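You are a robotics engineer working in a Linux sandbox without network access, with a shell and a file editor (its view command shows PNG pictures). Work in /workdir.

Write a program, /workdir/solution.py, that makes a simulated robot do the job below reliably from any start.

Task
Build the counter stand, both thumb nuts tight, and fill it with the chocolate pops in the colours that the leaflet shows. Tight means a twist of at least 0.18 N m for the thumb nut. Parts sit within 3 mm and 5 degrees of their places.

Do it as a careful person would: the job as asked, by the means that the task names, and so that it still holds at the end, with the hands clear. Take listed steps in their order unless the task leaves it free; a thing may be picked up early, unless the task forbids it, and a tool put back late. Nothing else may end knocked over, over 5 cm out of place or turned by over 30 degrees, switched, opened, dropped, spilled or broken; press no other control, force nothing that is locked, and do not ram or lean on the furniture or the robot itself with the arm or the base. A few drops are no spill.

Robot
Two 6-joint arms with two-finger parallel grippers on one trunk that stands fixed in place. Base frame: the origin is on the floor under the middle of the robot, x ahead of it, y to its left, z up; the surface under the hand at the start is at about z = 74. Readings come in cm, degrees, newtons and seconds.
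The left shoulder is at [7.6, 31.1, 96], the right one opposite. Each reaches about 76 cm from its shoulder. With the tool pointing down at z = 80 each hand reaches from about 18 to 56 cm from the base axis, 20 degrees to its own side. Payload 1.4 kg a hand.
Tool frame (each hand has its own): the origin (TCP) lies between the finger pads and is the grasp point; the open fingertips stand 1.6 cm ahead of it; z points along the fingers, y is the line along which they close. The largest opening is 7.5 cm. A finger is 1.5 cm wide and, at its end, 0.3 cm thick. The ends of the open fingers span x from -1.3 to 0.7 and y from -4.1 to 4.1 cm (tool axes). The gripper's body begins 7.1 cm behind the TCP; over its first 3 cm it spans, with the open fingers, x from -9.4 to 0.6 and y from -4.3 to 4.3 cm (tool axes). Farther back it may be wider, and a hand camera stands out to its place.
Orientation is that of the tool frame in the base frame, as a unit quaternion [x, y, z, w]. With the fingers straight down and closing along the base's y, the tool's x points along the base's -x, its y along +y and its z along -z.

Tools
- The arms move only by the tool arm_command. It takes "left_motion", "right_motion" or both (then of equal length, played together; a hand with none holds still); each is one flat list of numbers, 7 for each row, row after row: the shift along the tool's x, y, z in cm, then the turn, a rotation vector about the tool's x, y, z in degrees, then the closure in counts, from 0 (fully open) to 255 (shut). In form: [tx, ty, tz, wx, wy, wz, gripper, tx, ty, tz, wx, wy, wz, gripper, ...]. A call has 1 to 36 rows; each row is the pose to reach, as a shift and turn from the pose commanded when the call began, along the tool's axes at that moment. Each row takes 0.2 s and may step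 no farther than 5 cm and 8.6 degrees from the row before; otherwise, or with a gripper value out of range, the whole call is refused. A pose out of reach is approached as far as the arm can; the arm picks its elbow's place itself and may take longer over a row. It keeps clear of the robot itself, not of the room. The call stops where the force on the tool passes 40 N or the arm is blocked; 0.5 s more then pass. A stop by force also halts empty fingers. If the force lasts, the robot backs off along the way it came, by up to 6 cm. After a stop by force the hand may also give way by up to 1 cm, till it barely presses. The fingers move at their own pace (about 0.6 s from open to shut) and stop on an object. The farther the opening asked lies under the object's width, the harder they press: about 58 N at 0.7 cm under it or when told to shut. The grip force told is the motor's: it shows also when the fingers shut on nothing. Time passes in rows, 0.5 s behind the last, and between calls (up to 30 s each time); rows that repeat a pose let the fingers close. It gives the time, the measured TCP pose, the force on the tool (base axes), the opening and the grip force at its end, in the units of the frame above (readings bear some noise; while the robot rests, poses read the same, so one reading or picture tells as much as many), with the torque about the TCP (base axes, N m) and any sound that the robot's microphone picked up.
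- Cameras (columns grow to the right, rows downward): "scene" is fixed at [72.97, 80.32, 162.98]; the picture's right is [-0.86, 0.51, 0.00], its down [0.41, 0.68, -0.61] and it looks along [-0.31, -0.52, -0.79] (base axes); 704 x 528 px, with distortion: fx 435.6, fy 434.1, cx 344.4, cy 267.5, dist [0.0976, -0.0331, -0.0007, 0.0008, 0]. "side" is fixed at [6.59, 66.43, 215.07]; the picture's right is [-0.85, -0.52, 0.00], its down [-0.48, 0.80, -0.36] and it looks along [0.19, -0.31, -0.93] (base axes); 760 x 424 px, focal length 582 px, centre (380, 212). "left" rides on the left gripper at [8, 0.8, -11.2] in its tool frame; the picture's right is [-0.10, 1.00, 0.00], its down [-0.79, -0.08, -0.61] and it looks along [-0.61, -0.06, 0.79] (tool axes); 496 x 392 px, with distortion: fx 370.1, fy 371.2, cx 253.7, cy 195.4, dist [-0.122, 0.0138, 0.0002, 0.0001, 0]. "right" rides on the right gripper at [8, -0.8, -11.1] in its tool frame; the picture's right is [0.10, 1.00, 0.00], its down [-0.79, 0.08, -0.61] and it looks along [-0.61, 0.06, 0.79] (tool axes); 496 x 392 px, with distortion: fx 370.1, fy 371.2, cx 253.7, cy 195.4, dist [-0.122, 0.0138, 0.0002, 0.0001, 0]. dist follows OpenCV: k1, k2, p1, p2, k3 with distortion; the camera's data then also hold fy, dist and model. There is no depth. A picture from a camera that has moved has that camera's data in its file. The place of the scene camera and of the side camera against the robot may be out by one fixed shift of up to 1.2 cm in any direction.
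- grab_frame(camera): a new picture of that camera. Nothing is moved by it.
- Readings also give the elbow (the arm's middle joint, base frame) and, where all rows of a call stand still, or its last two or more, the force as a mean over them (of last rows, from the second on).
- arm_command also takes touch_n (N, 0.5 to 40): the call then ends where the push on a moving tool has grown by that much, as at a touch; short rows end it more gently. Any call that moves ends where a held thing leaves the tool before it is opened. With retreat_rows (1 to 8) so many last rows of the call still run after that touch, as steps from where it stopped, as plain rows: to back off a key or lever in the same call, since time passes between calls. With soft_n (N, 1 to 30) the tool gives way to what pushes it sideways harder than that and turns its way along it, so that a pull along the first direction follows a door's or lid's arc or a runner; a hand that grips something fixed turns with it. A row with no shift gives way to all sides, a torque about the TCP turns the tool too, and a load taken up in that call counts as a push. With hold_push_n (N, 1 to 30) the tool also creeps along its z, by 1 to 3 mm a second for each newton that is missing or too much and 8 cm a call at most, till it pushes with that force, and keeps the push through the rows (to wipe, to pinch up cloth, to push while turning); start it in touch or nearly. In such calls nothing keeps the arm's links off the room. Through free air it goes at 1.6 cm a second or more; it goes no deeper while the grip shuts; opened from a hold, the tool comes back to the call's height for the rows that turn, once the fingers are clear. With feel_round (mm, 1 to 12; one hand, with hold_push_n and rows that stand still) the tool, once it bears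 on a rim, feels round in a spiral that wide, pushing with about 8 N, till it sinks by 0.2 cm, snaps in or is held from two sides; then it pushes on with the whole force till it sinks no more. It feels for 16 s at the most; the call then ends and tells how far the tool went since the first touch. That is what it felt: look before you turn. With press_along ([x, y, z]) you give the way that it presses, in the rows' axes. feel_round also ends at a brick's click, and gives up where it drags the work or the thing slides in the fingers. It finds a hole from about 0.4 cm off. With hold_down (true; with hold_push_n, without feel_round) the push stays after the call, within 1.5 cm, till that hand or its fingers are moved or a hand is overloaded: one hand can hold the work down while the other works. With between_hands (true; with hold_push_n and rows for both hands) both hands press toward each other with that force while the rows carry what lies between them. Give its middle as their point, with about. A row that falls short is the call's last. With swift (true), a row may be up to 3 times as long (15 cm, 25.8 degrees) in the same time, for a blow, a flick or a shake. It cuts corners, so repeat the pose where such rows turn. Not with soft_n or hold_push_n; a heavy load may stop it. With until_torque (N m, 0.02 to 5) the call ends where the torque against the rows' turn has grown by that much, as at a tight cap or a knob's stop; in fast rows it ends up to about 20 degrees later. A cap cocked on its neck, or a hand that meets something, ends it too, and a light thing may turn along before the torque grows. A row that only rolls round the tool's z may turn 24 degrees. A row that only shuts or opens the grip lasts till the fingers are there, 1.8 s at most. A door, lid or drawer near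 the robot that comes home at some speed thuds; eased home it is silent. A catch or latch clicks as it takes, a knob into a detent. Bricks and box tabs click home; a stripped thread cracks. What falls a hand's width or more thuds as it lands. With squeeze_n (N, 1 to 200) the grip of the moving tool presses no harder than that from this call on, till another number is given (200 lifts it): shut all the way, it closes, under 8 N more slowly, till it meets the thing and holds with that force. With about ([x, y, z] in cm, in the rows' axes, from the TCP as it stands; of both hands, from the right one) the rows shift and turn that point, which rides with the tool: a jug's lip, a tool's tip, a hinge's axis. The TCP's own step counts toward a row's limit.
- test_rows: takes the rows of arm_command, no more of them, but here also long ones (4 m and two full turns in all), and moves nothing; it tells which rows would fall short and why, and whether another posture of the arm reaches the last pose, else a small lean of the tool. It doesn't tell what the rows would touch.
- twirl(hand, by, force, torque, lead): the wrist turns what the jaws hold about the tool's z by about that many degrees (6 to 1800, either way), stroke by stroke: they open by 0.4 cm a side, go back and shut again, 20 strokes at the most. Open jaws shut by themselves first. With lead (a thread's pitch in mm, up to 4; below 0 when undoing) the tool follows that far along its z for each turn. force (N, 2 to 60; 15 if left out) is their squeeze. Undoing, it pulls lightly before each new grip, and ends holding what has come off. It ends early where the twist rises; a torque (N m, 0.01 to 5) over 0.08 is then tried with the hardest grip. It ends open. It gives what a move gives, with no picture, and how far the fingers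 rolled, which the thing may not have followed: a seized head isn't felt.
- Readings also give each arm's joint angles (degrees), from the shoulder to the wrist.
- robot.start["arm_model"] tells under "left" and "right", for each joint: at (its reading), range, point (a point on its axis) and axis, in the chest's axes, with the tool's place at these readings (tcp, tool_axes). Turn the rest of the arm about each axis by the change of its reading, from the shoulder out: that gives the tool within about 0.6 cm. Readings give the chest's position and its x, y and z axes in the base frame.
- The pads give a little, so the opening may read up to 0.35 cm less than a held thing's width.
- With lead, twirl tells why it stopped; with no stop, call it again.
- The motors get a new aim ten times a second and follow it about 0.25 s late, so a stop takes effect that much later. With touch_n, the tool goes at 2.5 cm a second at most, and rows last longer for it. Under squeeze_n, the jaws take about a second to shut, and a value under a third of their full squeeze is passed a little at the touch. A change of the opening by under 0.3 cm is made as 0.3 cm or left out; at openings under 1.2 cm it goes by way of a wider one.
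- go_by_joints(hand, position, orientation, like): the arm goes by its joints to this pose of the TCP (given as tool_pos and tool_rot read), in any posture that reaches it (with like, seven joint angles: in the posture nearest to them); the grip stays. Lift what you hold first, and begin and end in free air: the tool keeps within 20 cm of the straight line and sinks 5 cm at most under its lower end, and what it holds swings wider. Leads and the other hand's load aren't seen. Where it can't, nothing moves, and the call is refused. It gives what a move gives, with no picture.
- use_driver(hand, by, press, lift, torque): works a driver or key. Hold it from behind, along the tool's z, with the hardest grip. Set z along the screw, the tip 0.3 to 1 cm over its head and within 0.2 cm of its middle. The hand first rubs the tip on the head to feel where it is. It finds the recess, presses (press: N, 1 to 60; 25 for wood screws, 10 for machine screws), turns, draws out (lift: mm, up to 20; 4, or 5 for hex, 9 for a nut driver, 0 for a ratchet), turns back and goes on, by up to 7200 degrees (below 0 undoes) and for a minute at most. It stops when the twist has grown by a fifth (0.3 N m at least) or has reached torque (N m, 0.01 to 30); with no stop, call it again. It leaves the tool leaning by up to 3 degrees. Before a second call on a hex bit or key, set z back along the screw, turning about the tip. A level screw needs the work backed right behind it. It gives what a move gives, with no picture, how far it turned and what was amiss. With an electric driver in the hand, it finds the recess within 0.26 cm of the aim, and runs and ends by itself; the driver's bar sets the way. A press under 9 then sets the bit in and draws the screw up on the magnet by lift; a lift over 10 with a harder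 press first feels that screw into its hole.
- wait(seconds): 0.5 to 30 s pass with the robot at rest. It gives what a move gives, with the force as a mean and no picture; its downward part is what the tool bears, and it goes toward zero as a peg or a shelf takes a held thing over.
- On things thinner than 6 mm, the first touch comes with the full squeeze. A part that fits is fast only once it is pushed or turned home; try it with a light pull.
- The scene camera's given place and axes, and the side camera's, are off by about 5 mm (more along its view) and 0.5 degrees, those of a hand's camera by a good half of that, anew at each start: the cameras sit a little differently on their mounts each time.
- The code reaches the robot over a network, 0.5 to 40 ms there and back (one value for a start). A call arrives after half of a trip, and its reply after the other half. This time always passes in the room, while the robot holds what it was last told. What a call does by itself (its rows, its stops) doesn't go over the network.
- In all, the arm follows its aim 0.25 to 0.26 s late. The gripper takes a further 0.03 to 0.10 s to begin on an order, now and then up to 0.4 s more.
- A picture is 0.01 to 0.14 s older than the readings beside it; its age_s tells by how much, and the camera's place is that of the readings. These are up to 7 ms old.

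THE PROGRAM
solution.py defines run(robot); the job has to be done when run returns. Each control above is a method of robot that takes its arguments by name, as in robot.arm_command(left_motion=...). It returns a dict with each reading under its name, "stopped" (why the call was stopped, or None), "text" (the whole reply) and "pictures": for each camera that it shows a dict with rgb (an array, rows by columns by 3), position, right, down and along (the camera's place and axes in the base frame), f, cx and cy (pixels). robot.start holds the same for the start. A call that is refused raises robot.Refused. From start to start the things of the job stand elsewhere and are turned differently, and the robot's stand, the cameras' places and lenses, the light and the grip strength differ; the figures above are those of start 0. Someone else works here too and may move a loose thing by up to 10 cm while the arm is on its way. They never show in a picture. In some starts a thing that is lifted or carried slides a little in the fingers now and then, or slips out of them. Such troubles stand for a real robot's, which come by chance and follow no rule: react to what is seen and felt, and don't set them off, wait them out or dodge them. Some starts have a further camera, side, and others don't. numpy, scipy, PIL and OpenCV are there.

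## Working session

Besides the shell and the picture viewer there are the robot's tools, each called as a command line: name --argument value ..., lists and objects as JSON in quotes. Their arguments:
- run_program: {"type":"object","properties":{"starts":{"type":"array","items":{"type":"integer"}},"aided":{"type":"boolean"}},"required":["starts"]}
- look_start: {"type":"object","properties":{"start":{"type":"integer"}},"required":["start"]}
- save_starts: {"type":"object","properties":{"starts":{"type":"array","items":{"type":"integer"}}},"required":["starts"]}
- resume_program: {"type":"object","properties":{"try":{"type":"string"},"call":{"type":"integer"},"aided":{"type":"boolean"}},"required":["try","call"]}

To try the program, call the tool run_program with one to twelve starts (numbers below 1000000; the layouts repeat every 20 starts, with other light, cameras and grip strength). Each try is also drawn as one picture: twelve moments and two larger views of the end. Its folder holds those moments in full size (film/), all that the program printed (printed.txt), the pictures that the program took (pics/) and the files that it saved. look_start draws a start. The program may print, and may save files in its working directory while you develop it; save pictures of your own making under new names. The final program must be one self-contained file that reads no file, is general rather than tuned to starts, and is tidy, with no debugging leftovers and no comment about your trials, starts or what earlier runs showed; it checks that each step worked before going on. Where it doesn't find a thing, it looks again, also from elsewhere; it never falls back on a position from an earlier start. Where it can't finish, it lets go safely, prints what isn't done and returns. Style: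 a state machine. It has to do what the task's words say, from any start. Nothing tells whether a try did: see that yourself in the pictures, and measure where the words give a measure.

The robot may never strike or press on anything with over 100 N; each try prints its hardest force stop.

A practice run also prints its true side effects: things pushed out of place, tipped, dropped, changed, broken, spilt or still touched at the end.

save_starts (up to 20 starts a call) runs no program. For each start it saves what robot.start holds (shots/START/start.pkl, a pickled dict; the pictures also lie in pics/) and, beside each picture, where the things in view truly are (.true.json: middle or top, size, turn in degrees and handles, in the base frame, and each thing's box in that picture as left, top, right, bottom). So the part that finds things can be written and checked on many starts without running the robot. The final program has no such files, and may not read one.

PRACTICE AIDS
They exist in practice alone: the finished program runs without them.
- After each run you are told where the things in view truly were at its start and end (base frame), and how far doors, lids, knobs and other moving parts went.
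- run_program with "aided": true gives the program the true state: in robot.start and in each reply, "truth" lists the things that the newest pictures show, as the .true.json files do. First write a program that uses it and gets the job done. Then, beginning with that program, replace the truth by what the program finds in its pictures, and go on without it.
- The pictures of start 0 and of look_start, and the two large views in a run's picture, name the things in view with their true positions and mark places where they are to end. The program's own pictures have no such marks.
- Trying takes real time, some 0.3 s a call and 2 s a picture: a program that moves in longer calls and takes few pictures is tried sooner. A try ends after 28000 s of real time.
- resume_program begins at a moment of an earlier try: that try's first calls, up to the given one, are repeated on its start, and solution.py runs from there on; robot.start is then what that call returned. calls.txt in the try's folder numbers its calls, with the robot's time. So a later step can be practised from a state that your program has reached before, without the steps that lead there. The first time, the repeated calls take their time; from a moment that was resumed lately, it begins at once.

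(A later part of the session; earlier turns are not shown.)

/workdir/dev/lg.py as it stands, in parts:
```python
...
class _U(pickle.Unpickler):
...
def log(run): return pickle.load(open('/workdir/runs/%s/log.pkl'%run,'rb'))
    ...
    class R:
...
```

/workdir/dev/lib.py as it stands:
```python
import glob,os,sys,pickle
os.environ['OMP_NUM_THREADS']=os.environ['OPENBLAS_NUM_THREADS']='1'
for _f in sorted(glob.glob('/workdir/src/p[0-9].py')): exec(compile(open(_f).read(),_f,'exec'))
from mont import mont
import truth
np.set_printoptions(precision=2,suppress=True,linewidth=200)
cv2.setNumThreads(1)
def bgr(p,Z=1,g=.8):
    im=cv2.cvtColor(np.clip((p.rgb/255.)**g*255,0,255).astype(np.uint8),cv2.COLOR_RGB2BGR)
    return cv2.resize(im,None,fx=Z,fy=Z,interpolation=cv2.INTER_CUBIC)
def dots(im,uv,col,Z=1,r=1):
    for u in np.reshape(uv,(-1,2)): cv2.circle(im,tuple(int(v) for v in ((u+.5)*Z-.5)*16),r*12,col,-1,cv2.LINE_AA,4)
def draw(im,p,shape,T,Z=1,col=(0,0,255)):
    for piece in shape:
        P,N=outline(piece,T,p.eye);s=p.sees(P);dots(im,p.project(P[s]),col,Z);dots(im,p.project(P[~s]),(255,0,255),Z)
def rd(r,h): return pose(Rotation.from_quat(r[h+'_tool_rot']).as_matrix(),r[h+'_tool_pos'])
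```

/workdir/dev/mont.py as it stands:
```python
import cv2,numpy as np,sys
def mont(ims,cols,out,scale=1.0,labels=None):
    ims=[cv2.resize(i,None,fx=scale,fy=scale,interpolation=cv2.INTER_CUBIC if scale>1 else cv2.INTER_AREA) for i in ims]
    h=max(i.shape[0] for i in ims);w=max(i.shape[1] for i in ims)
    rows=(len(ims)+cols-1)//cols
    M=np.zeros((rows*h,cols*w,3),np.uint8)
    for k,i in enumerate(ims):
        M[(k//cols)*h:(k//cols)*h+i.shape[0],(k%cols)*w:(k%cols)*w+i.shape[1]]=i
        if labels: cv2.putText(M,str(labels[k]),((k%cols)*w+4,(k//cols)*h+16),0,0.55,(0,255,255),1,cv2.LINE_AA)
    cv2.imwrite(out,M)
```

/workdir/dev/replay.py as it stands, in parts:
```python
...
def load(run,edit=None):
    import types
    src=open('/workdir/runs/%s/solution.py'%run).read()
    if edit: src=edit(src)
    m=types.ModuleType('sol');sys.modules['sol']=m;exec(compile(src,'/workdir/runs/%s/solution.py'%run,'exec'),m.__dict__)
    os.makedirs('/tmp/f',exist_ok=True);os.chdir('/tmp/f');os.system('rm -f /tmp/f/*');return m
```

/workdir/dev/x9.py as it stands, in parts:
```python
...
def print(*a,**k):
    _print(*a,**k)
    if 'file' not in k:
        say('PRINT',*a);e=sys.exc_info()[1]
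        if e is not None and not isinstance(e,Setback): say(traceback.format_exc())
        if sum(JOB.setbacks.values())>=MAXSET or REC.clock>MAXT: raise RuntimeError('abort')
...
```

```bash
cd /workdir/runs; grep -E " turn" 019_start101/dbg.txt | awk -F'[][]' '$2+0>=360 && $2+0<=412' | cut -c1-150 | sed 's/  */ /g'; grep -E "PRINT|WIND" 019_start101/dbg.txt | tail -22 | cut -c1-150
```

```text
[360 570s] turn [ 0.04 -0.08 -0.1 -0.04 0.03 0. ] F [ 1. -0. 1.] Mz 0.00 gap 3.90 0.10
[365 577s] turn [ 0.12 0.18 -0.81 -0.03 -0.02 -0.07] F [-1. 0. -1.] Mz 0.01 gap 2.72 37.50
[366 580s] turn [ 0.3 0.26 -0.7 0.01 0.09 -0.05] F [-4. -0. 0.] Mz 0.04 gap 2.70 37.60
[367 584s] turn [ 0.2 0.34 -0.35 -0.05 0.03 -0.11] F [ 3. -1. 1.] Mz 0.02 gap 2.70 37.40
[370 592s] turn [-0.21 -0.04 -0.07 0.02 -0.02 -0.16] F [-3. 0. -0.] Mz 0.01 gap 3.91 0.10
[375 599s] turn [ 0.26 0.58 -0.83 -0.01 -0.1 -0.05] F [3. 0. 0.] Mz 0.05 gap 2.72 38.10
[376 602s] turn [ 0.54 0.16 -0.99 -0.04 0.02 0.04] F [-2. -1. 0.] Mz 0.03 gap 2.72 37.00
[377 606s] turn [ 0.7 0.37 -11.44 0.01 0.02 0.03] F [-1. -0. -0.] Mz -0.03 gap 2.70 37.20
[378 606s] turn [ 0.59 0.17 -11.02 0. 0.02 0.02] F [-1. -0. 0.] Mz -0.02 gap 2.70 37.30
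[379 607s] turn [ 0.51 0.16 -10.28 -0.01 -0.07 0.03] F [-1. 0. -0.] Mz -0.04 gap 2.70 36.60
[380 608s] turn [ 0.43 0.13 -9.71 0.02 0.04 0.03] F [0. 0. 0.] Mz -0.05 gap 2.70 37.70
[381 609s] turn [ 0.5 0.07 -9.22 0.01 -0. 0.03] F [ 0. -0. 0.] Mz 0.00 gap 2.70 37.40
[382 610s] turn [ 0.51 0.12 -8.56 -0.05 -0.12 -0.01] F [ 4. -1. 0.] Mz -0.03 gap 2.70 37.30
[383 611s] turn [ 0.43 0.11 -7.76 0. 0.03 0.04] F [0. 0. 0.] Mz -0.03 gap 2.70 37.40
[384 612s] turn [ 0.41 -0.02 -7.25 -0.01 0.01 0.03] F [-1. 0. -1.] Mz -0.05 gap 2.70 37.50
[385 613s] turn [ 0.43 0.02 -6.68 -0.01 0.02 0.03] F [-0. 0. 0.] Mz -0.03 gap 2.70 38.00
[386 614s] turn [ 0.34 -0.01 -6.19 -0.01 0.02 0.02] F [ 0. 0. -0.] Mz -0.01 gap 2.70 37.20
[387 615s] turn [ 0.26 -0.03 -5.46 -0.03 -0.02 0. ] F [ 2. -0. 0.] Mz -0.04 gap 2.70 37.60
[388 616s] turn [ 0.27 0.01 -4.89 -0.01 0.02 0.04] F [ 0. -0. 1.] Mz -0.04 gap 2.70 37.10
[389 617s] turn [ 0.28 0.06 -4.22 -0.01 0.02 0.04] F [-0. -0. 0.] Mz 0.00 gap 2.70 36.90
[390 618s] turn [ 0.26 -0.08 -3.8 -0.02 0.01 0.03] F [-1. 0. 0.] Mz -0.03 gap 2.70 37.60
[391 619s] turn [ 0.27 -0.06 -3.64 -0.02 0.02 0.02] F [0. 0. 0.] Mz -0.01 gap 2.70 36.90
[392 620s] turn [ 0.27 -0.03 -3.16 -0.03 0.02 0.04] F [-0. 0. 0.] Mz -0.09 gap 2.70 37.30
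[393 621s] turn [ 0.27 -0.03 -3.16 -0.04 -0.07 0.07] F [-3. -0. 0.] Mz -0.04 gap 2.70 37.40
[394 622s] turn [ 0.28 -0. -2.75 -0.02 0.05 0.04] F [-2. 0. 0.] Mz -0.04 gap 2.70 37.10
[395 623s] turn [ 0.28 0.01 -2.59 -0.03 0.1 -0.01] F [2. 0. 0.] Mz -0.02 gap 2.70 37.90
[396 624s] turn [ 0.29 0. -2.66 -0.05 -0.12 0.03] F [ 1. 0. -0.] Mz 0.00 gap 2.70 37.20
[399 632s] turn [-0.01 -0.18 0.3 0.09 -0.08 0.12] F [-0. -1. -1.] Mz -0.04 gap 3.91 0.10
[403 635s] turn [ -0.15 -0.19 -73.98 -0.31 0.16 -0.22] F [-2. -1. 0.] Mz -0.12 gap 2.70 39.40
[404 636s] turn [ -0.04 -0.19 -74.42 -0.37 0. -0.25] F [0. 0. 0.] Mz -0.04 gap 2.70 39.10
[405 637s] turn [ -0.1 -0.11 -74.26 -0.41 0.12 -0.25] F [1. 0. 0.] Mz -0.07 gap 2.70 38.90
[406 638s] turn [ 0. -0.09 -74.51 -0.42 0.09 -0.25] F [ 0. -1. 0.] Mz -0.03 gap 2.70 39.10
[407 639s] turn [ -0. -0.11 -74.67 -0.42 0.11 -0.25] F [-0. -0. 0.] Mz -0.04 gap 2.70 39.70
[408 640s] turn [ -0.02 -0.14 -74.69 -0.4 0.11 -0.23] F [-2. -0. 0.] Mz -0.04 gap 2.70 38.90
[409 641s] turn [ -0.06 -0.04 -74.77 -0.37 0.04 -0.24] F [ 0. 0. -1.] Mz -0.05 gap 2.70 39.00
[410 642s] turn [ 0.01 0.09 -74.78 -0.37 0.07 -0.24] F [-1. -0. 0.] Mz -0.01 gap 2.70 39.00
[411 643s] turn [ 0.16 -0.01 -75.02 -0.36 0.12 -0.23] F [-0. 0. 0.] Mz -0.07 gap 2.70 39.10
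[412 644s] turn [ 0.02 -0.07 -74.96 -0.34 0.25 -0.24] F [-1. 0. -0.] Mz -0.02 gap 2.70 39.60
[294 415s]  WIND False left 220 tilt 7
[304 437s]  WIND False left 220 tilt 7
[313 458s]  WIND False left 220 tilt 7
[322 479s]  WIND False left 220 tilt 7
[331 500s]  WIND False left 220 tilt 7
[340 521s]  WIND False left 220 tilt 7
[349 542s]  WIND False left 220 tilt 7
[359 564s]  WIND False left 220 tilt 7
[369 586s]  WIND False left 220 tilt 7
[398 626s]  WIND False left 220 tilt 7
[841 1031s]  WIND False left 220 tilt 7
[849 1040s] PRINT screw: the fingers slid off the nut
[1283 1441s]  WIND False left 220 tilt 7
[1287 1444s] PRINT screw: the nut is not seen on its rod
[1353 1510s] PRINT screw: the fingers slid off the nut
[1683 1813s]  WIND False left 160.00 tilt 14
[1827 1953s] PRINT screw: the fingers slid off the nut
[1827 1953s] PRINT   File "solution.py", line 2329, in harness
```

```bash
cd /workdir/runs; grep -E "STATE|PLAN|PRINT|TEXT|WIND|RUB|LOWER" 019_start123/dbg.txt | cut -c1-170 | sed 's/  */ /g' | tail -42; grep -E "STOP" 019_start123/dbg.txt | grep -v "torque grew" | head
```

```text
[414 667s] PLAN shelf [26.89 27.84 75.76] left 39.61 w 4.00 tilt 1 0
[424 683s] STATE put ('shelf', 4.2, 0.0)
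[446 721s] LOWER shelf 0.05 mouth 2.20 [ 0.11 0.27 -0.1 -0.03 0. -0.05] [4.24 0. 7.75] 0.3 TRUE (array([4.2 , 0.02, 8.6 ]), 0, -93.0)
[452 725s] STATE pick ('nut', 4.2, 12.5)
[452 725s] PLAN nut [39.34 9.25 74.82] left 31.47 w 2.80 tilt 14 14
[463 747s] STATE put ('nut', 4.2, 12.5)
[463 747s] STATE put_aside ('nut', 4.2, 12.5)
[463 747s] STATE set_down ('nut', 4.2, 12.5)
[474 757s] LOWER nut 0.04 mouth 0.00 [ 0.01 0.06 -0.07 0.01 -0.04 -0.04] [ -0.64 -19.15 0.88] 0.0 TRUE (array([ -0.7 , -19.16, 0.8 ]), 1, 95.0)
[479 762s] STATE pick ('nut', 4.2, 12.5)
[479 762s] PLAN nut [39.61 8.98 74.89] left 32.38 w 2.80 tilt 14 14
[489 774s] STATE put ('nut', 4.2, 12.5)
[489 774s] STATE put_aside ('nut', 4.2, 12.5)
[489 774s] STATE set_down ('nut', 4.2, 12.5)
[500 785s] LOWER nut 0.04 mouth 0.00 [ 0.03 0.02 0.08 -0.02 0.11 -0.04] [ -0.34 -19.35 0.97] 0.5 TRUE (array([ -0.49, -19.35, 0.8 ]), 1, 95.0)
[505 789s] STATE pick ('nut', 4.2, 12.5)
[505 789s] PLAN nut [39.71 9.01 74.96] left 33.42 w 2.80 tilt 14 14
[514 800s] STATE put ('nut', 4.2, 12.5)
[526 820s] LOWER nut 0.51 mouth 0.50 [-0.14 0.14 -0.05 -0.01 -0.07 -0.51] [ 4.2 12.58 10.21] 0.2 TRUE (array([ 4.24, 12.74, 10.2 ]), 1, -169.0)
[540 848s] RUB False [ 4.31 12.43 10.19] 0.4 TRUE (array([ 4.12, 12.72, 10.2 ]), 1, -168.0)
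[556 863s] LOWER nut -0.03 mouth 0.50 [ 0.13 0.02 -0.24 0.02 0.05 0.03] [ 4.19 12.44 9.67] 0.1 TRUE (array([ 4.04, 12.51, 9.7 ]), 0, -168.0)
[562 868s] STATE screw ('nut', 4.2, 12.5)
[577 897s] WIND False left 220 tilt 0
[587 920s] WIND False left 220 tilt 0
[597 942s] WIND False left 220 tilt 0
[608 965s] WIND False left 220 tilt 0
[618 987s] WIND False left 220 tilt 0
[628 1009s] WIND False left 220 tilt 0
[639 1032s] WIND False left 220 tilt 0
[648 1053s] WIND False left 220 tilt 0
[658 1075s] WIND False left 220 tilt 0
[699 1127s] WIND False left 220 tilt 0
[1143 1534s] WIND False left 220 tilt 0
[1147 1537s] PRINT screw: the nut is not seen on its rod
[1147 1537s] STATE recover ('nut', 4.2, 12.5)
[1156 1548s] STATE screw ('nut', 4.2, 12.5)
[1264 1648s] TEXT ['heard: thud']
[1606 1959s] WIND False left 220 tilt 0
[1610 1963s] PRINT screw: the nut is not seen on its rod
[1610 1963s] STATE recover ('nut', 4.2, 12.5)
[1649 2008s] PRINT recover: the base of the stand was not found
[1649 2008s] PRINT File "solution.py", line 2329, in harness
```

```bash
cd /workdir/runs; ls | head -30 | tr '\n' ' '; grep -l "Mz\|twist" */dbg.txt | head -20
```

```text
002_start4 003_start0 004_start15 004_start19 004_start24 004_start4 005_start4 006_start0 007_start11 007_start5 007_start9 008_start100 008_start101 008_start102 008_start103 008_start106 008_start107 008_start108 008_start109 008_start111 008_start116 009_start111 010_start111 011_start111 012_start100 012_start101 012_start102 012_start103 013_start100 013_start101 016_start101/dbg.txt
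017_start101/dbg.txt
019_start101/dbg.txt
019_start123/dbg.txt
```

```bash
cd /workdir/runs; grep -E "STATE|PLAN|PRINT|TEXT|WIND|RUB|LOWER|MEAS" 019_start123/dbg.txt | cut -c1-170 | sed 's/  */ /g' | awk -F'[][]' '$2+0<415' | head -70
```

```text
[45 68s] STATE survey None
[97 174s] STATE pick ('pillar', 4.2, 12.5)
[97 174s] PLAN pillar [59.47 46.3 76.54] left 39.78 w 2.40 tilt 28 28
[108 191s] MEAS [16.5 18.47 5.23] 2.4 TRUE (array([16.78, 18.3 , 4.6 ]), 1, -27.0)
[108 191s] STATE put ('pillar', 4.2, 12.5)
[113 199s] MEAS [ 4.5 12.44 14.24] 2.7 TRUE (array([ 4.58, 12.48, 14.2 ]), 2, 1.0)
[117 201s] MEAS [ 4.3 12.25 14.21] 1.3 TRUE (array([ 4.39, 12.28, 14.1 ]), 0, 1.0)
[137 221s] LOWER pillar 0.07 mouth 7.20 [-0.03 0.05 0.04 -0. -0.05 -0.07] [ 4.2 12.55 4.77] 0.1 TRUE (array([ 4.28, 12.48, 4.7 ]), 2, 1.0)
[143 226s] STATE pick ('pillar', 4.2, -12.5)
[143 226s] PLAN pillar [ 35.38 -20.1 79.53] left 39.01 w 2.40 tilt 35 35
[148 241s] PRINT pick: the pillar is not where it was
[148 241s] STATE recover ('pillar', 4.2, -12.5)
[153 247s] STATE survey ('pillar', 4.2, -12.5)
[222 350s] STATE pick ('pillar', 4.2, -12.5)
[222 350s] PLAN pillar [ 35.11 -20.18 76.7 ] right 37.94 w 2.40 tilt 42 42
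[231 378s] MEAS [ -5.42 -49.25 5.51] 1.3 TRUE (array([ -5.85, -48.61, 5. ]), 1, -98.0)
[231 378s] STATE put ('pillar', 4.2, -12.5)
[236 388s] MEAS [ 4.61 -12.17 14.81] 3.1 TRUE (array([ 4.51, -12.12, 14.8 ]), 0, -131.0)
[241 392s] MEAS [ 4.06 -12.63 13.45] 0.9 TRUE (array([ 3.92, -12.63, 13.4 ]), 3, -131.0)
[252 403s] LOWER pillar 4.64 mouth 7.20 [-0.06 0.15 0.08 -0.07 0.05 -4.64] [ 4.27 -12.54 9.34] 0.2 TRUE (array([ 4.12, -12.43, 9.5 ]), 4, -131.0)
[254 406s] RUB True [ 4.14 -12.47 9. ] 0.3 TRUE (array([ 4.12, -12.43, 9.1 ]), 4, -131.0)
[255 407s] LOWER pillar 4.08 mouth 7.20 [-0.12 0.38 0.33 0.01 -0.02 -4.08] [ 4.21 -12.48 8.78] 0.4 TRUE (array([ 4.12, -12.43, 8.9 ]), 4, -131.0)
[261 416s] RUB True [ 4.19 -12.43 8.5 ] 0.2 TRUE (array([ 4.12, -12.43, 8.6 ]), 4, -132.0)
[261 416s] LOWER pillar 3.81 mouth 7.20 [ 0.18 -0.03 0.42 0.02 -0.09 -3.81] [ 4.19 -12.43 8.5 ] 0.2 TRUE (array([ 4.12, -12.43, 8.6 ]), 4, -132.0)
[271 436s] RUB True [ 4.28 -12.35 8.21] 0.0 TRUE (array([ 4.12, -12.53, 8.3 ]), 4, -132.0)
[272 438s] LOWER pillar 3.42 mouth 7.20 [-0.48 0.46 0.48 -0.15 -0.25 -3.42] [ 4.36 -12.24 8.14] 0.7 TRUE (array([ 4.22, -12.43, 8.3 ]), 3, -132.0)
[277 445s] RUB True [ 4.5 -12.31 7.88] 2.2 TRUE (array([ 4.22, -12.43, 8. ]), 3, -132.0)
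[277 445s] LOWER pillar 3.14 mouth 7.20 [-1.78 1.32 -0.12 -0.27 -0.13 -3.14] [ 4.5 -12.31 7.88] 2.2 TRUE (array([ 4.22, -12.43, 8. ]), 3, -132.0)
[288 468s] RUB True [ 3.92 -12.56 7.59] 3.4 TRUE (array([ 4.14, -12.46, 7.7 ]), 3, -131.0)
[288 468s] LOWER pillar 2.83 mouth 7.20 [-2.84 1.88 -0.54 0.33 0.14 -2.83] [ 3.92 -12.56 7.59] 3.4 TRUE (array([ 4.14, -12.46, 7.7 ]), 3, -131.0)
[297 484s] RUB True [ 3.9 -12.78 7.21] 1.8 TRUE (array([ 4.14, -12.46, 7.3 ]), 2, -131.0)
[298 486s] LOWER pillar 2.37 mouth 7.20 [-0.36 -0.44 -0.52 0.29 0.11 -2.37] [ 3.89 -12.61 7.07] 0.6 TRUE (array([ 4.04, -12.57, 7.3 ]), 2, -131.0)
[306 500s] RUB True [ 4.28 -12.36 6.74] 0.8 TRUE (array([ 4.12, -12.53, 6.9 ]), 2, -130.0)
[306 500s] LOWER pillar 2.05 mouth 7.20 [ 0.17 -0.78 -0.09 -0.11 -0.15 -2.05] [ 4.28 -12.36 6.74] 0.8 TRUE (array([ 4.12, -12.53, 6.9 ]), 2, -130.0)
[320 530s] RUB False [ 4.25 -12.67 6.52] 1.1 TRUE (array([ 4.24, -12.46, 6.6 ]), 2, -130.0)
[324 535s] MEAS [ 5.14 -11.68 14.57] 2.3 TRUE (array([ 5.12, -11.57, 14.5 ]), 4, -128.0)
[329 538s] MEAS [ 4.24 -12.51 13.9 ] 1.2 TRUE (array([ 4.28, -12.43, 13.9 ]), 4, -130.0)
[342 552s] LOWER pillar 3.32 mouth 7.20 [ 0.17 -0.09 -0. -0. 0.01 -3.32] [ 4.2 -12.51 8.02] 0.2 TRUE (array([ 4.28, -12.43, 8.2 ]), 3, -130.0)
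[344 555s] RUB True [ 4.09 -12.4 7.73] 0.5 TRUE (array([ 4.28, -12.43, 7.8 ]), 3, -130.0)
[345 556s] LOWER pillar 2.88 mouth 7.20 [-0.44 0.15 0.32 0.1 -0.08 -2.88] [ 4.1 -12.42 7.58] 0.5 TRUE (array([ 4.28, -12.43, 7.8 ]), 3, -131.0)
[351 565s] RUB True [ 4.16 -12.36 7.3 ] 0.3 TRUE (array([ 4.28, -12.43, 7.5 ]), 3, -131.0)
[351 565s] LOWER pillar 2.60 mouth 7.20 [-0.29 0.06 0.39 0.04 -0.14 -2.6 ] [ 4.16 -12.36 7.3 ] 0.3 TRUE (array([ 4.28, -12.43, 7.5 ]), 3, -131.0)
[359 580s] RUB True [ 4.2 -12.28 7.01] 0.1 TRUE (array([ 4.06, -12.5 , 7.2 ]), 3, -131.0)
[359 580s] LOWER pillar 2.31 mouth 7.20 [-0.13 -0.03 0.46 -0.01 -0.23 -2.31] [ 4.2 -12.28 7.01] 0.1 TRUE (array([ 4.06, -12.5 , 7.2 ]), 3, -131.0)
[370 602s] RUB True [ 3.95 -12.4 6.74] 2.5 TRUE (array([ 4.18, -12.54, 6.8 ]), 2, -131.0)
[371 604s] LOWER pillar 1.89 mouth 7.20 [-0.86 0.2 0.34 0.17 -0.03 -1.89] [ 4.03 -12.47 6.6 ] 0.9 TRUE (array([ 4.18, -12.54, 6.7 ]), 2, -130.0)
[378 616s] RUB True [ 4.16 -12.55 6.33] 0.9 TRUE (array([ 4.18, -12.54, 6.4 ]), 2, -129.0)
[380 618s] LOWER pillar 1.53 mouth 7.20 [-0.43 -0.36 -0.22 0.03 0.03 -1.53] [ 4.16 -12.52 6.22] 0.6 TRUE (array([ 4.18, -12.54, 6.4 ]), 2, -129.0)
[387 629s] RUB True [ 4.27 -12.6 5.73] 1.0 TRUE (array([ 4.28, -12.43, 5.8 ]), 2, -129.0)
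[390 632s] LOWER pillar 0.86 mouth 7.20 [-0.62 -0.17 0.1 0.16 -0.1 -0.86] [ 4.03 -12.4 5.56] 0.6 TRUE (array([ 4.28, -12.43, 5.7 ]), 2, -130.0)
[398 646s] RUB True [ 4.23 -12.33 5.28] 0.5 TRUE (array([ 4.38, -12.42, 5.4 ]), 2, -130.0)
[399 647s] LOWER pillar 0.54 mouth 7.20 [-0.5 -0.15 0.41 -0.19 -0.05 -0.54] [ 4.38 -12.43 5.25] 0.5 TRUE (array([ 4.38, -12.42, 5.4 ]), 2, -130.0)
[407 661s] RUB True [ 4.22 -12.26 4.97] 1.1 TRUE (array([ 4.16, -12.5 , 5.1 ]), 2, -130.0)
[408 662s] LOWER pillar 0.23 mouth 7.20 [-0.86 0.11 0.05 -0.04 -0.2 -0.23] [ 4.22 -12.28 4.94] 0.9 TRUE (array([ 4.16, -12.5 , 5.1 ]), 2, -129.0)
[414 667s] STATE pick ('shelf', 4.2, 0.0)
[414 667s] PLAN shelf [26.89 27.84 75.76] left 39.61 w 4.00 tilt 1 0
```

```bash
cd /workdir/runs; cat 011_start111/printed.txt | grep -n -i -E "Mz|tight|twist|M " | tail -32 | cut -c1-170; cat ../dev/x11.py | head -50
```

```text
def tr():
    for r in REC.log[::-1]:
        T=r[2].get('truth')
        if T: return [(t['name'][-4:],t['centre'],t['yaw'],t['tilt']) for t in T if t['name']=='stand base' or 'nut' in t['name'] and t['centre'][2]>76]
def body(robot):
    j=unsnap('013_start101',258);REC.n=335;g=j.rig;H=j.hands;sc=j.scene;h='left';g.reply=robot.start;g.resync(h);g.resync('right');pivot=apply(sc.stand,FRAME[3][1:4]);tool=g.tool(h)
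    H.wound=Counter();j.setbacks=Counter();j.done=set(FRAME[:4]);H.hold=None;g.load[h]=NO_LOAD
    for s in FRAME[:4]: sc.mounted[s]=sc.mounted.get(s) or Thing(s.kind,pose(p=s[1:4]))
    g.set_gap(h,4.1);tool=shifted(tool,-.3*EZ);g.settle(h,tool,FINGERTIPS,.1,3);g.set_gap(h,0,50);g.resync(h)
    for a in range(0,25,2):
        g.trace(h,turned(tool,-a*EZ,pivot)[None],.5,until_torque=2);say(tr())
    g.set_gap(h,4.1);g.resync(h);g.slide(h,g.tool(h)@pose(p=-3.4*EZ));sc.calibration.new_place(1)
    j.slot=FRAME[3];j.run(j.recover)
```

```bash
cd /workdir/dev; cat show.py; ls ../runs/019_start123/ | grep -E "^d0(231|236|241|329)"; grep -E "refit|cam" ../runs/019_start123/dbg.txt | awk -F'[][]' '$2+0>=224 && $2+0<=242' | cut -c1-150
```

```text
import sys,glob,cv2
from mont import mont
F=[]
for a in sys.argv[3:]:
    r,p=a.split(':');
    for q in p.split(','): F+=sorted(glob.glob('/workdir/runs/%s/d%04d_*.jpg'%(r,int(q))))
mont([cv2.imread(f) for f in F],int(sys.argv[1]),'/workdir/v/a.png',float(sys.argv[2]),[f[-26:-4] for f in F])
d0231_right.jpg
d0236_left.jpg
d0236_right.jpg
d0241_left.jpg
d0241_right.jpg
d0329_left.jpg
d0329_right.jpg
[226 371s]  refit pillar [-0.32 -0.63  0.72  0.16 -0.48  0.29] 0.64
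[231 378s]  refit pillar [ 1.14  0.71  0.15  0.02  0.03 -0.01] 0.63
[235 388s]  cam left reach 8 196 207 [ 0.06  0.06  0.16 -0.07  0.12 -0.06]
[236 388s]  cam right reach 8 156 206 [ 0.23  0.11 -0.02 -0.11  0.11 -0.03]
[236 388s]  refit pillar [ 0.87  3.39  0.17  0.17  0.24 -0.12] 0.45
[240 392s]  cam left reach 8 186 199 [ 0.04  0.04  0.12 -0.05  0.1  -0.06]
[241 392s]  cam right reach 8 175 215 [ 0.22  0.01 -0.08 -0.06 -0.03 -0.11]
[241 392s]  refit pillar [ 0.43  0.6   0.01  0.08 -0.08 -0.04] 0.44
[241 392s]  refit pillar [ 1.58  2.45  0.55  0.14 -0.11 -0.05] 0.42
```

```bash
cd /workdir/dev; python show.py 3 0.55 019_start123:231,236,241,329
```

```text
(no output)
```

View /workdir/v/a.png

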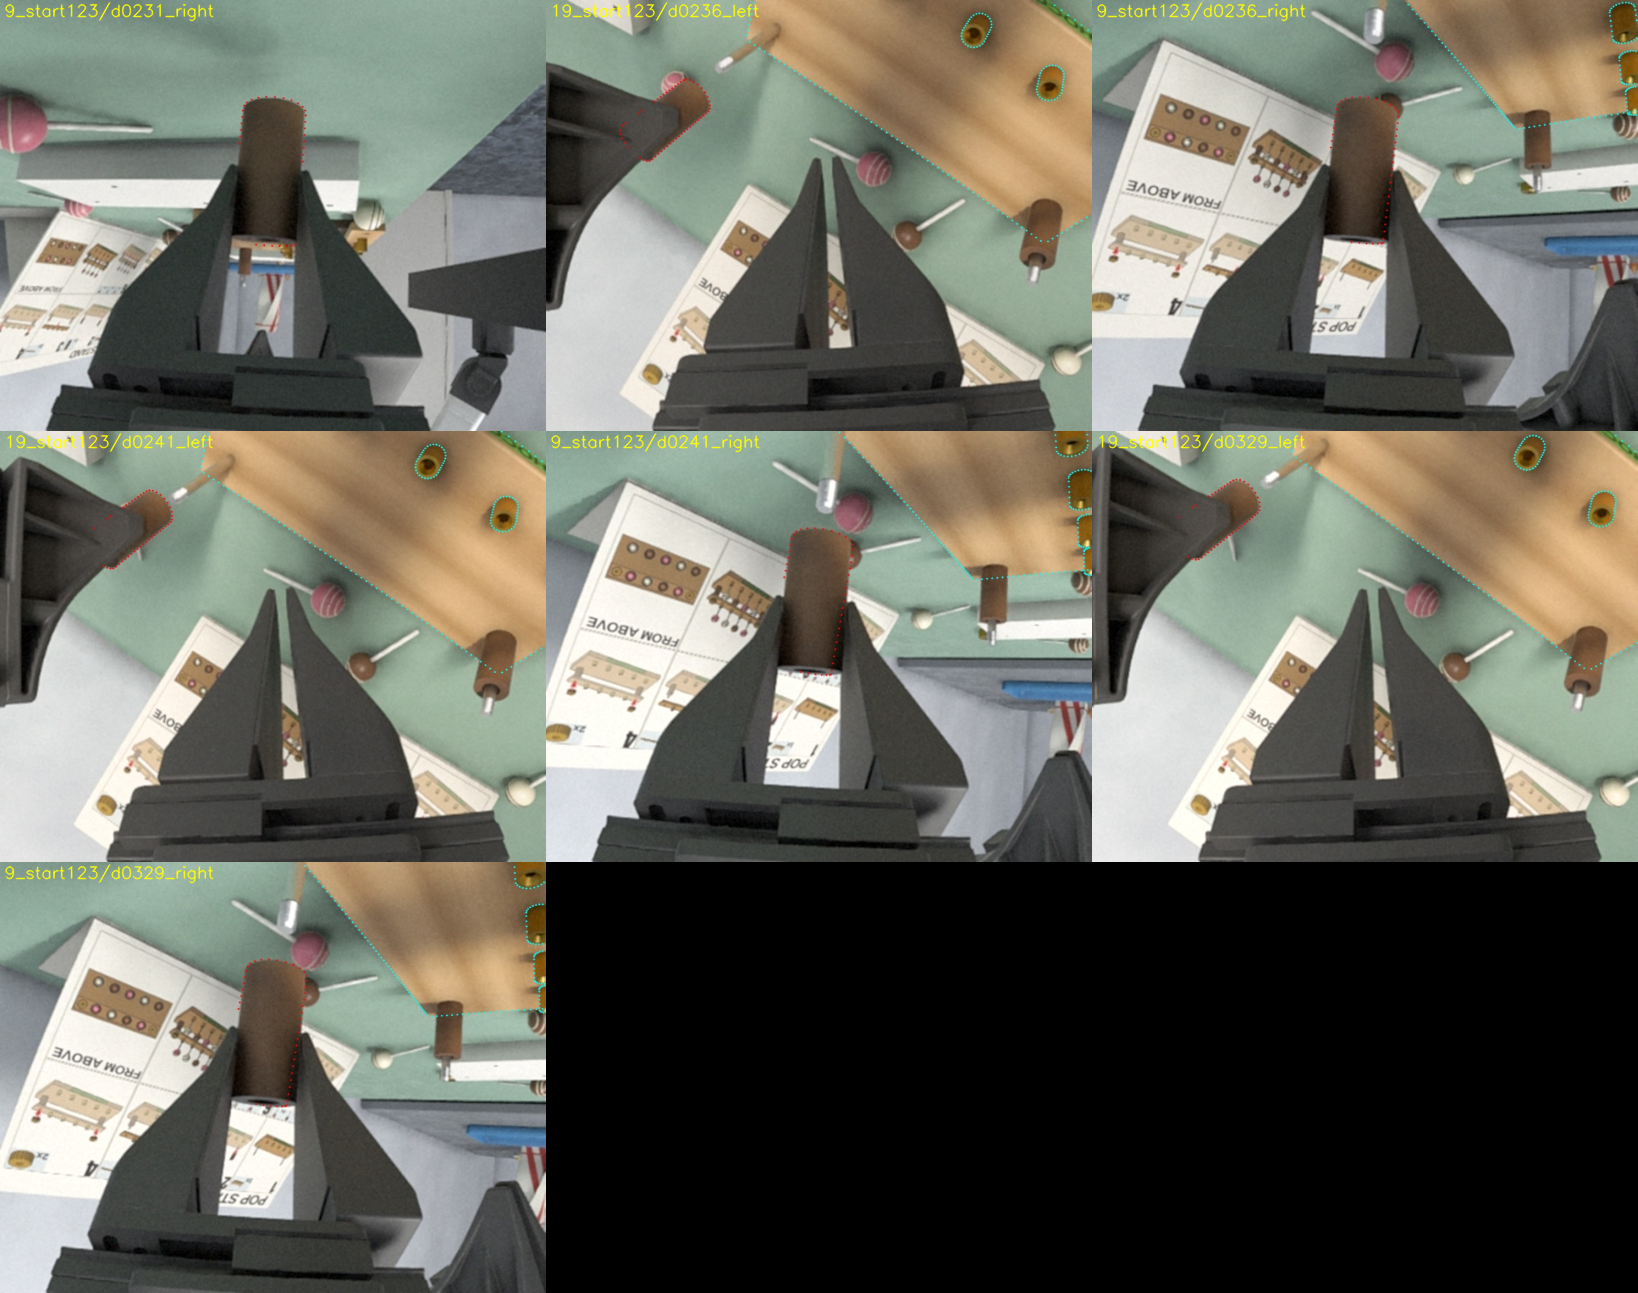

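```bash
cd /workdir/dev; cat lg.py | head -30; for r in 014_start101 015_start101; do python - <<EOF
import pickle
L=pickle.load(open('/workdir/runs/$r/log.pkl','rb'))
from scipy.spatial.transform import Rotation as R
import numpy as np
o=[]
for n,k,d in L[1:]:
    if n=='arm_command' and 'left_motion' in k and d['left_finger_gap']<3 and d['left_finger_gap']>2.4:
        y=R.from_quat(d['left_tool_rot']).as_matrix()[:,1];t=[t for t in d.get('truth') or [] if t['name']=='stand base']
        o.append('%.1f:%.2f'%(np.degrees(np.arctan2(y[1],y[0])),d['left_moment'][2]))
print('$r',len(L),' '.join(o[:60]))
EOF
done
```

```text
from lib import *
import io
class _U(pickle.Unpickler):
    def persistent_load(s,n): return None if n in('REC','PIC') else Calibration.Sight if n=='Sight' else globals()[n]
def unsnap(run,n): return _U(open('/workdir/runs/%s/s%04d.pkl'%(run,n),'rb')).load()
def log(run): return pickle.load(open('/workdir/runs/%s/log.pkl'%run,'rb'))
def pic(L,n,rig,off=0):
    """picture of call n with the calibration of rig"""
    n-=off;h=L[n][1]['camera'];d=dict(L[n][2]['pictures'][h]);d['rgb']=cv2.imdecode(d['rgb'],1)
    m=n
    while h+'_tool_pos' not in L[m][2]: m-=1
    rig.reply=L[m][2];rig.rested=True
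    class R:
        def grab_frame(s,camera): return {'pictures':{h:d}}
    rig.robot=R();return rig.picture(h)
def crop(p,items,centre,half=2.5,size=400):
    u=p.project(centre[None])[0];r=half*p.lens.focal[0]/((centre-p.eye)@p.camera[:3,2]);Z=size/(2*r)
    M=np.array([[Z,0,size/2-Z*u[0]],[0,Z,size/2-Z*u[1]]]);im=cv2.warpAffine(bgr(p),M,(size,size),flags=cv2.INTER_CUBIC)
    for shape,T,col in items:
        for piece in shape:
            P,N=outline(piece,T,p.eye)
            for v in p.project(P[p.sees(P)]): cv2.circle(im,tuple(int(x) for x in (M@[*v,1])*16),18,col,-1,cv2.LINE_AA,4)
    return im
def snaps(run): return sorted(int(f[-8:-4]) for f in glob.glob('/workdir/runs/%s/s0*.pkl'%run))
014_start101 53 -28.7:0.03 -28.9:0.00 -164.3:-0.01 -28.8:0.06 -28.8:0.02 -164.3:0.01 -28.9:0.05 -28.8:0.04 -164.3:0.02 -28.8:0.03 -164.4:-0.05 -28.7:0.04 -28.9:-0.01 -164.4:0.00 -28.8:0.04 -28.8:0.02 -164.6:0.01 -28.8:0.02 -28.8:0.03 -164.6:0.01 -29.1:0.02
015_start101 41 -164.2:-0.01 2.9:0.01 -29.0:0.04 -164.6:-0.03 151.4:0.02 106.6:0.03 61.8:0.02 16.5:0.02 -28.8:0.04 -164.1:0.00 151.4:0.00 106.5:0.07 61.3:0.07 16.5:0.04 -27.7:0.23 -164.6:0.04 152.0:0.05
```

```bash
cd /workdir/dev; for r in 013_start101 016_start101 017_start101; do python - <<EOF
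import pickle
L=pickle.load(open('/workdir/runs/$r/log.pkl','rb'))
from scipy.spatial.transform import Rotation as R
import numpy as np
o=[]
for n,k,d in L[1:]:
    if n=='arm_command' and 'left_motion' in k and d['left_finger_gap']<3 and d['left_finger_gap']>2.4:
        y=R.from_quat(d['left_tool_rot']).as_matrix()[:,1];t=[t for t in d.get('truth') or [] if t['name']=='stand base']
        o.append('%.1f:%.2f'%(np.degrees(np.arctan2(y[1],y[0])),d['left_moment'][2]))
print('$r',len(L),' '.join(o[-30:] if '013' in '$r' else o[:22]))
EOF
done; grep -E "base" ../runs/016_start101/dbg.txt | cut -c1-140 | head -14
```

```text
013_start101 259 103.0:-0.01 103.0:-0.05 96.1:0.01 96.0:-0.01 95.9:-0.02 96.1:-0.01 96.0:-0.01 96.0:0.01 96.0:-0.01 96.0:0.02 96.1:0.03
016_start101 202 -164.4:0.07 -164.6:0.04 -164.9:0.14 -166.2:0.20 -168.4:0.25 -169.9:0.37 -171.9:0.42 -173.2:0.39 -175.1:0.41 -177.1:0.65 -178.8:0.60 178.8:0.49 177.6:0.57 175.6:0.62
017_start101 411 122.4:0.04 78.7:0.06 33.9:0.05 -6.5:0.04 122.7:-0.03 78.9:0.04 34.1:0.05 -7.2:0.03 122.6:0.02 78.9:0.03 33.7:0.04 -6.6:0.05 123.5:0.02 78.6:0.02 32.1:0.08 -8.6:0.13
[339 567s] [('base', [49.0, 12.2, 78.7], -87.0, 0), (' nut', [52.6, 24.9, 83.0], 75.0, 0)]
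[340 568s] [('base', [49.0, 12.2, 78.7], -87.0, 0), (' nut', [52.7, 24.9, 83.0], 75.0, 0)]
[341 569s] [('base', [49.0, 12.2, 78.7], -87.0, 0), (' nut', [52.7, 24.9, 83.0], 73.0, 0)]
[342 570s] [('base', [49.0, 12.2, 78.7], -87.0, 0), (' nut', [52.7, 24.9, 83.0], 71.0, 0)]
[343 571s] [('base', [49.0, 12.2, 78.7], -87.0, 0), (' nut', [52.7, 24.9, 83.0], 70.0, 0)]
[344 572s] [('base', [49.0, 12.2, 78.7], -87.0, 0), (' nut', [52.7, 24.9, 83.0], 68.0, 0)]
[345 573s] [('base', [49.1, 12.2, 78.7], -87.0, 0), (' nut', [52.7, 24.9, 83.0], 67.0, 0)]
[346 574s] [('base', [49.0, 12.2, 78.7], -88.0, 0), (' nut', [52.7, 24.8, 83.0], 65.0, 0)]
[347 574s] [('base', [48.8, 12.1, 78.7], -88.0, 0), (' nut', [52.6, 24.8, 83.0], 63.0, 0)]
[348 576s] [('base', [48.8, 12.1, 78.7], -89.0, 0), (' nut', [52.7, 24.7, 83.0], 62.0, 0)]
[349 576s] [('base', [48.4, 12.0, 78.7], -90.0, 0), (' nut', [52.6, 24.5, 83.0], 60.0, 0)]
[350 578s] [('base', [48.4, 12.0, 78.7], -90.0, 0), (' nut', [52.7, 24.5, 83.0], 58.0, 0)]
[351 578s] [('base', [48.2, 12.0, 78.7], -91.0, 0), (' nut', [52.7, 24.4, 83.0], 57.0, 0)]
```

```bash
cd /workdir/dev; grep -E "refit|cam|MEAS|slide" ../runs/019_start101/dbg.txt | awk -F'[][]' '$2+0>=229 && $2+0<=273' | cut -c1-150 | sed 's/  */ /g' | awk 'NR<=16 || NR>=30'; ls ../runs/019_start101 ../runs/019_start123 | grep -E "^d0(2[3-7]|5[1-5])" | tr '\n' ' '
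```

```text
[229 318s] refit nut [ 0.41 -1.16 0.45 -0.07 -0.02 0.16] 0.85
[229 318s] MEAS [-5.53 43.41 3.11] 0.4 TRUE (array([-5.75, 43.06, 3. ]), 1, -142.0)
[233 326s] cam right reach 8 397 461 [-0.11 -0.05 0.04 -0.16 0.06 0.05]
[234 326s] cam left reach 8 126 154 [-0.05 0.11 -0.14 0.15 -0.05 -0.05]
[234 326s] refit nut [ 1.28 0.29 0.16 -0.06 -0.03 0.11] 0.58
[234 326s] MEAS [ 4.05 12.56 13.2 ] 1.4 TRUE (array([ 3.96, 12.51, 13.2 ]), 2, -169.0)
[235 328s] slide left aim-now [-0.69 0.35 0.31 -0.07 0.24 -0.12] at [52.86 24.88 87.59] F [ 3. 0. -0.]
[236 329s] slide left aim-now [-0.51 0.18 0.23 -0.14 0.1 -0.1 ] at [52.89 25.15 86.57] F [-1. 0. -0.]
[237 330s] slide left aim-now [-0.57 0.16 0.26 -0.07 0.08 0.05] at [52.77 25.15 85.92] F [-0. -0. 0.]
[238 331s] slide left aim-now [-0.65 0.14 0.4 -0.08 0.09 0.01] at [52.8 25.11 85.71] F [-0. -1. -0.]
[239 332s] slide left aim-now [-0.6 0.23 0.5 -0.16 0.06 -0.11] at [52.87 25.14 85.57] F [ 0. -0. -1.]
[240 332s] slide left aim-now [-0.55 0.39 0.26 -0.2 0.07 -0.25] at [52.87 25.11 85.46] F [-2. -0. 2.]
[241 333s] slide left aim-now [-0.52 0.5 0.16 -0.24 0.1 -0.51] at [52.87 25.09 85.47] F [ 0. -1. 2.]
[242 334s] slide left aim-now [-0.5 0.62 0.17 -0.29 0.14 -0.71] at [52.87 25.06 85.42] F [-2. 1. 3.]
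[243 336s] slide left aim-now [-0.49 0.39 0.06 -0. 0.1 -0.74] at [52.88 25.1 85.45] F [-2. -0. 2.]
[244 338s] slide left aim-now [-0.35 1.3 0.06 -0.6 0.13 -0.77] at [52.85 25.16 85.47] F [0. 0. 3.]
[259 369s] cam right reach 19 400 468 [-0.03 -0.04 -0.01 -0.17 0.03 0.06]
[260 369s] cam left reach 9 116 131 [-0.11 0.11 -0.01 0.21 -0.03 -0.06]
[260 369s] refit nut [ 0.07 -0.95 0.32 0.01 0.02 -0.03] 0.61
[260 369s] MEAS [ 4.16 12.45 11.8 ] 0.2 TRUE (array([ 4.15, 12.3 , 11.8 ]), 1, -169.0)
[261 370s] slide left aim-now [-0.07 0.66 0.02 -0.06 0.02 -0.4 ] at [52.9 25.11 86.7 ] F [ 1. -1. -0.]
[262 372s] slide left aim-now [-0.13 0.83 0.04 -0.05 -0.02 -0.64] at [52.84 25.16 86.54] F [-0. 1. -0.]
[263 372s] slide left aim-now [-0.17 1.19 0.05 -0.11 -0. -0.92] at [52.9 25.13 86.57] F [ 0. -0. -1.]
[264 373s] slide left aim-now [-0.23 0.94 -0.05 -0.04 -0.06 -0.66] at [52.79 25.19 86.06] F [-0. -1. 1.]
[265 374s] slide left aim-now [-0.27 1.15 -0.1 -0.11 -0.04 -0.82] at [52.89 25.13 85.96] F [-0. 1. -0.]
[266 375s] slide left aim-now [-0.35 1.22 0.19 -0.1 -0. -0.85] at [52.84 25.09 85.74] F [1. 0. 1.]
[267 376s] slide left aim-now [-0.42 1.22 0.34 -0.16 -0. -0.88] at [52.9 25.11 85.52] F [-0. -1. 0.]
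[268 377s] slide left aim-now [-0.6 1.33 0.48 -0.2 -0.02 -1.03] at [52.9 25.14 85.42] F [-0. 1. 0.]
[269 378s] slide left aim-now [-0.6 1.1 0.29 -0.19 -0.15 -0.9 ] at [52.84 25.26 85.04] F [ 0. -1. -0.]
[270 379s] slide left aim-now [-0.65 1.1 0.24 -0.19 -0.14 -1.14] at [52.84 25.17 85.02] F [-1. 1. 1.]
[271 380s] slide left aim-now [-0.82 1.22 0.29 -0.2 -0.15 -1.4 ] at [52.85 25.15 85.03] F [0. 0. 3.]
[272 381s] slide left aim-now [-0.82 1.32 0.31 -0.2 -0.13 -1.64] at [52.84 25.12 85.02] F [2. 0. 4.]
[273 382s] slide left aim-now [-0.22 0.24 -0.03 0.01 -0.04 -0.21] at [52.83 25.16 85.08] F [-2. -1. -2.]
d0234_left.jpg d0234_right.jpg d0260_left.jpg d0260_right.jpg d0278_left.jpg d0278_right.jpg d0231_right.jpg d0236_left.jpg d0236_right.jpg d0241_left.jpg d0241_right.jpg d0514_left.jpg d0519_left.jpg d0519_right.jpg d0544_left.jpg d0544_right.jpg 
```

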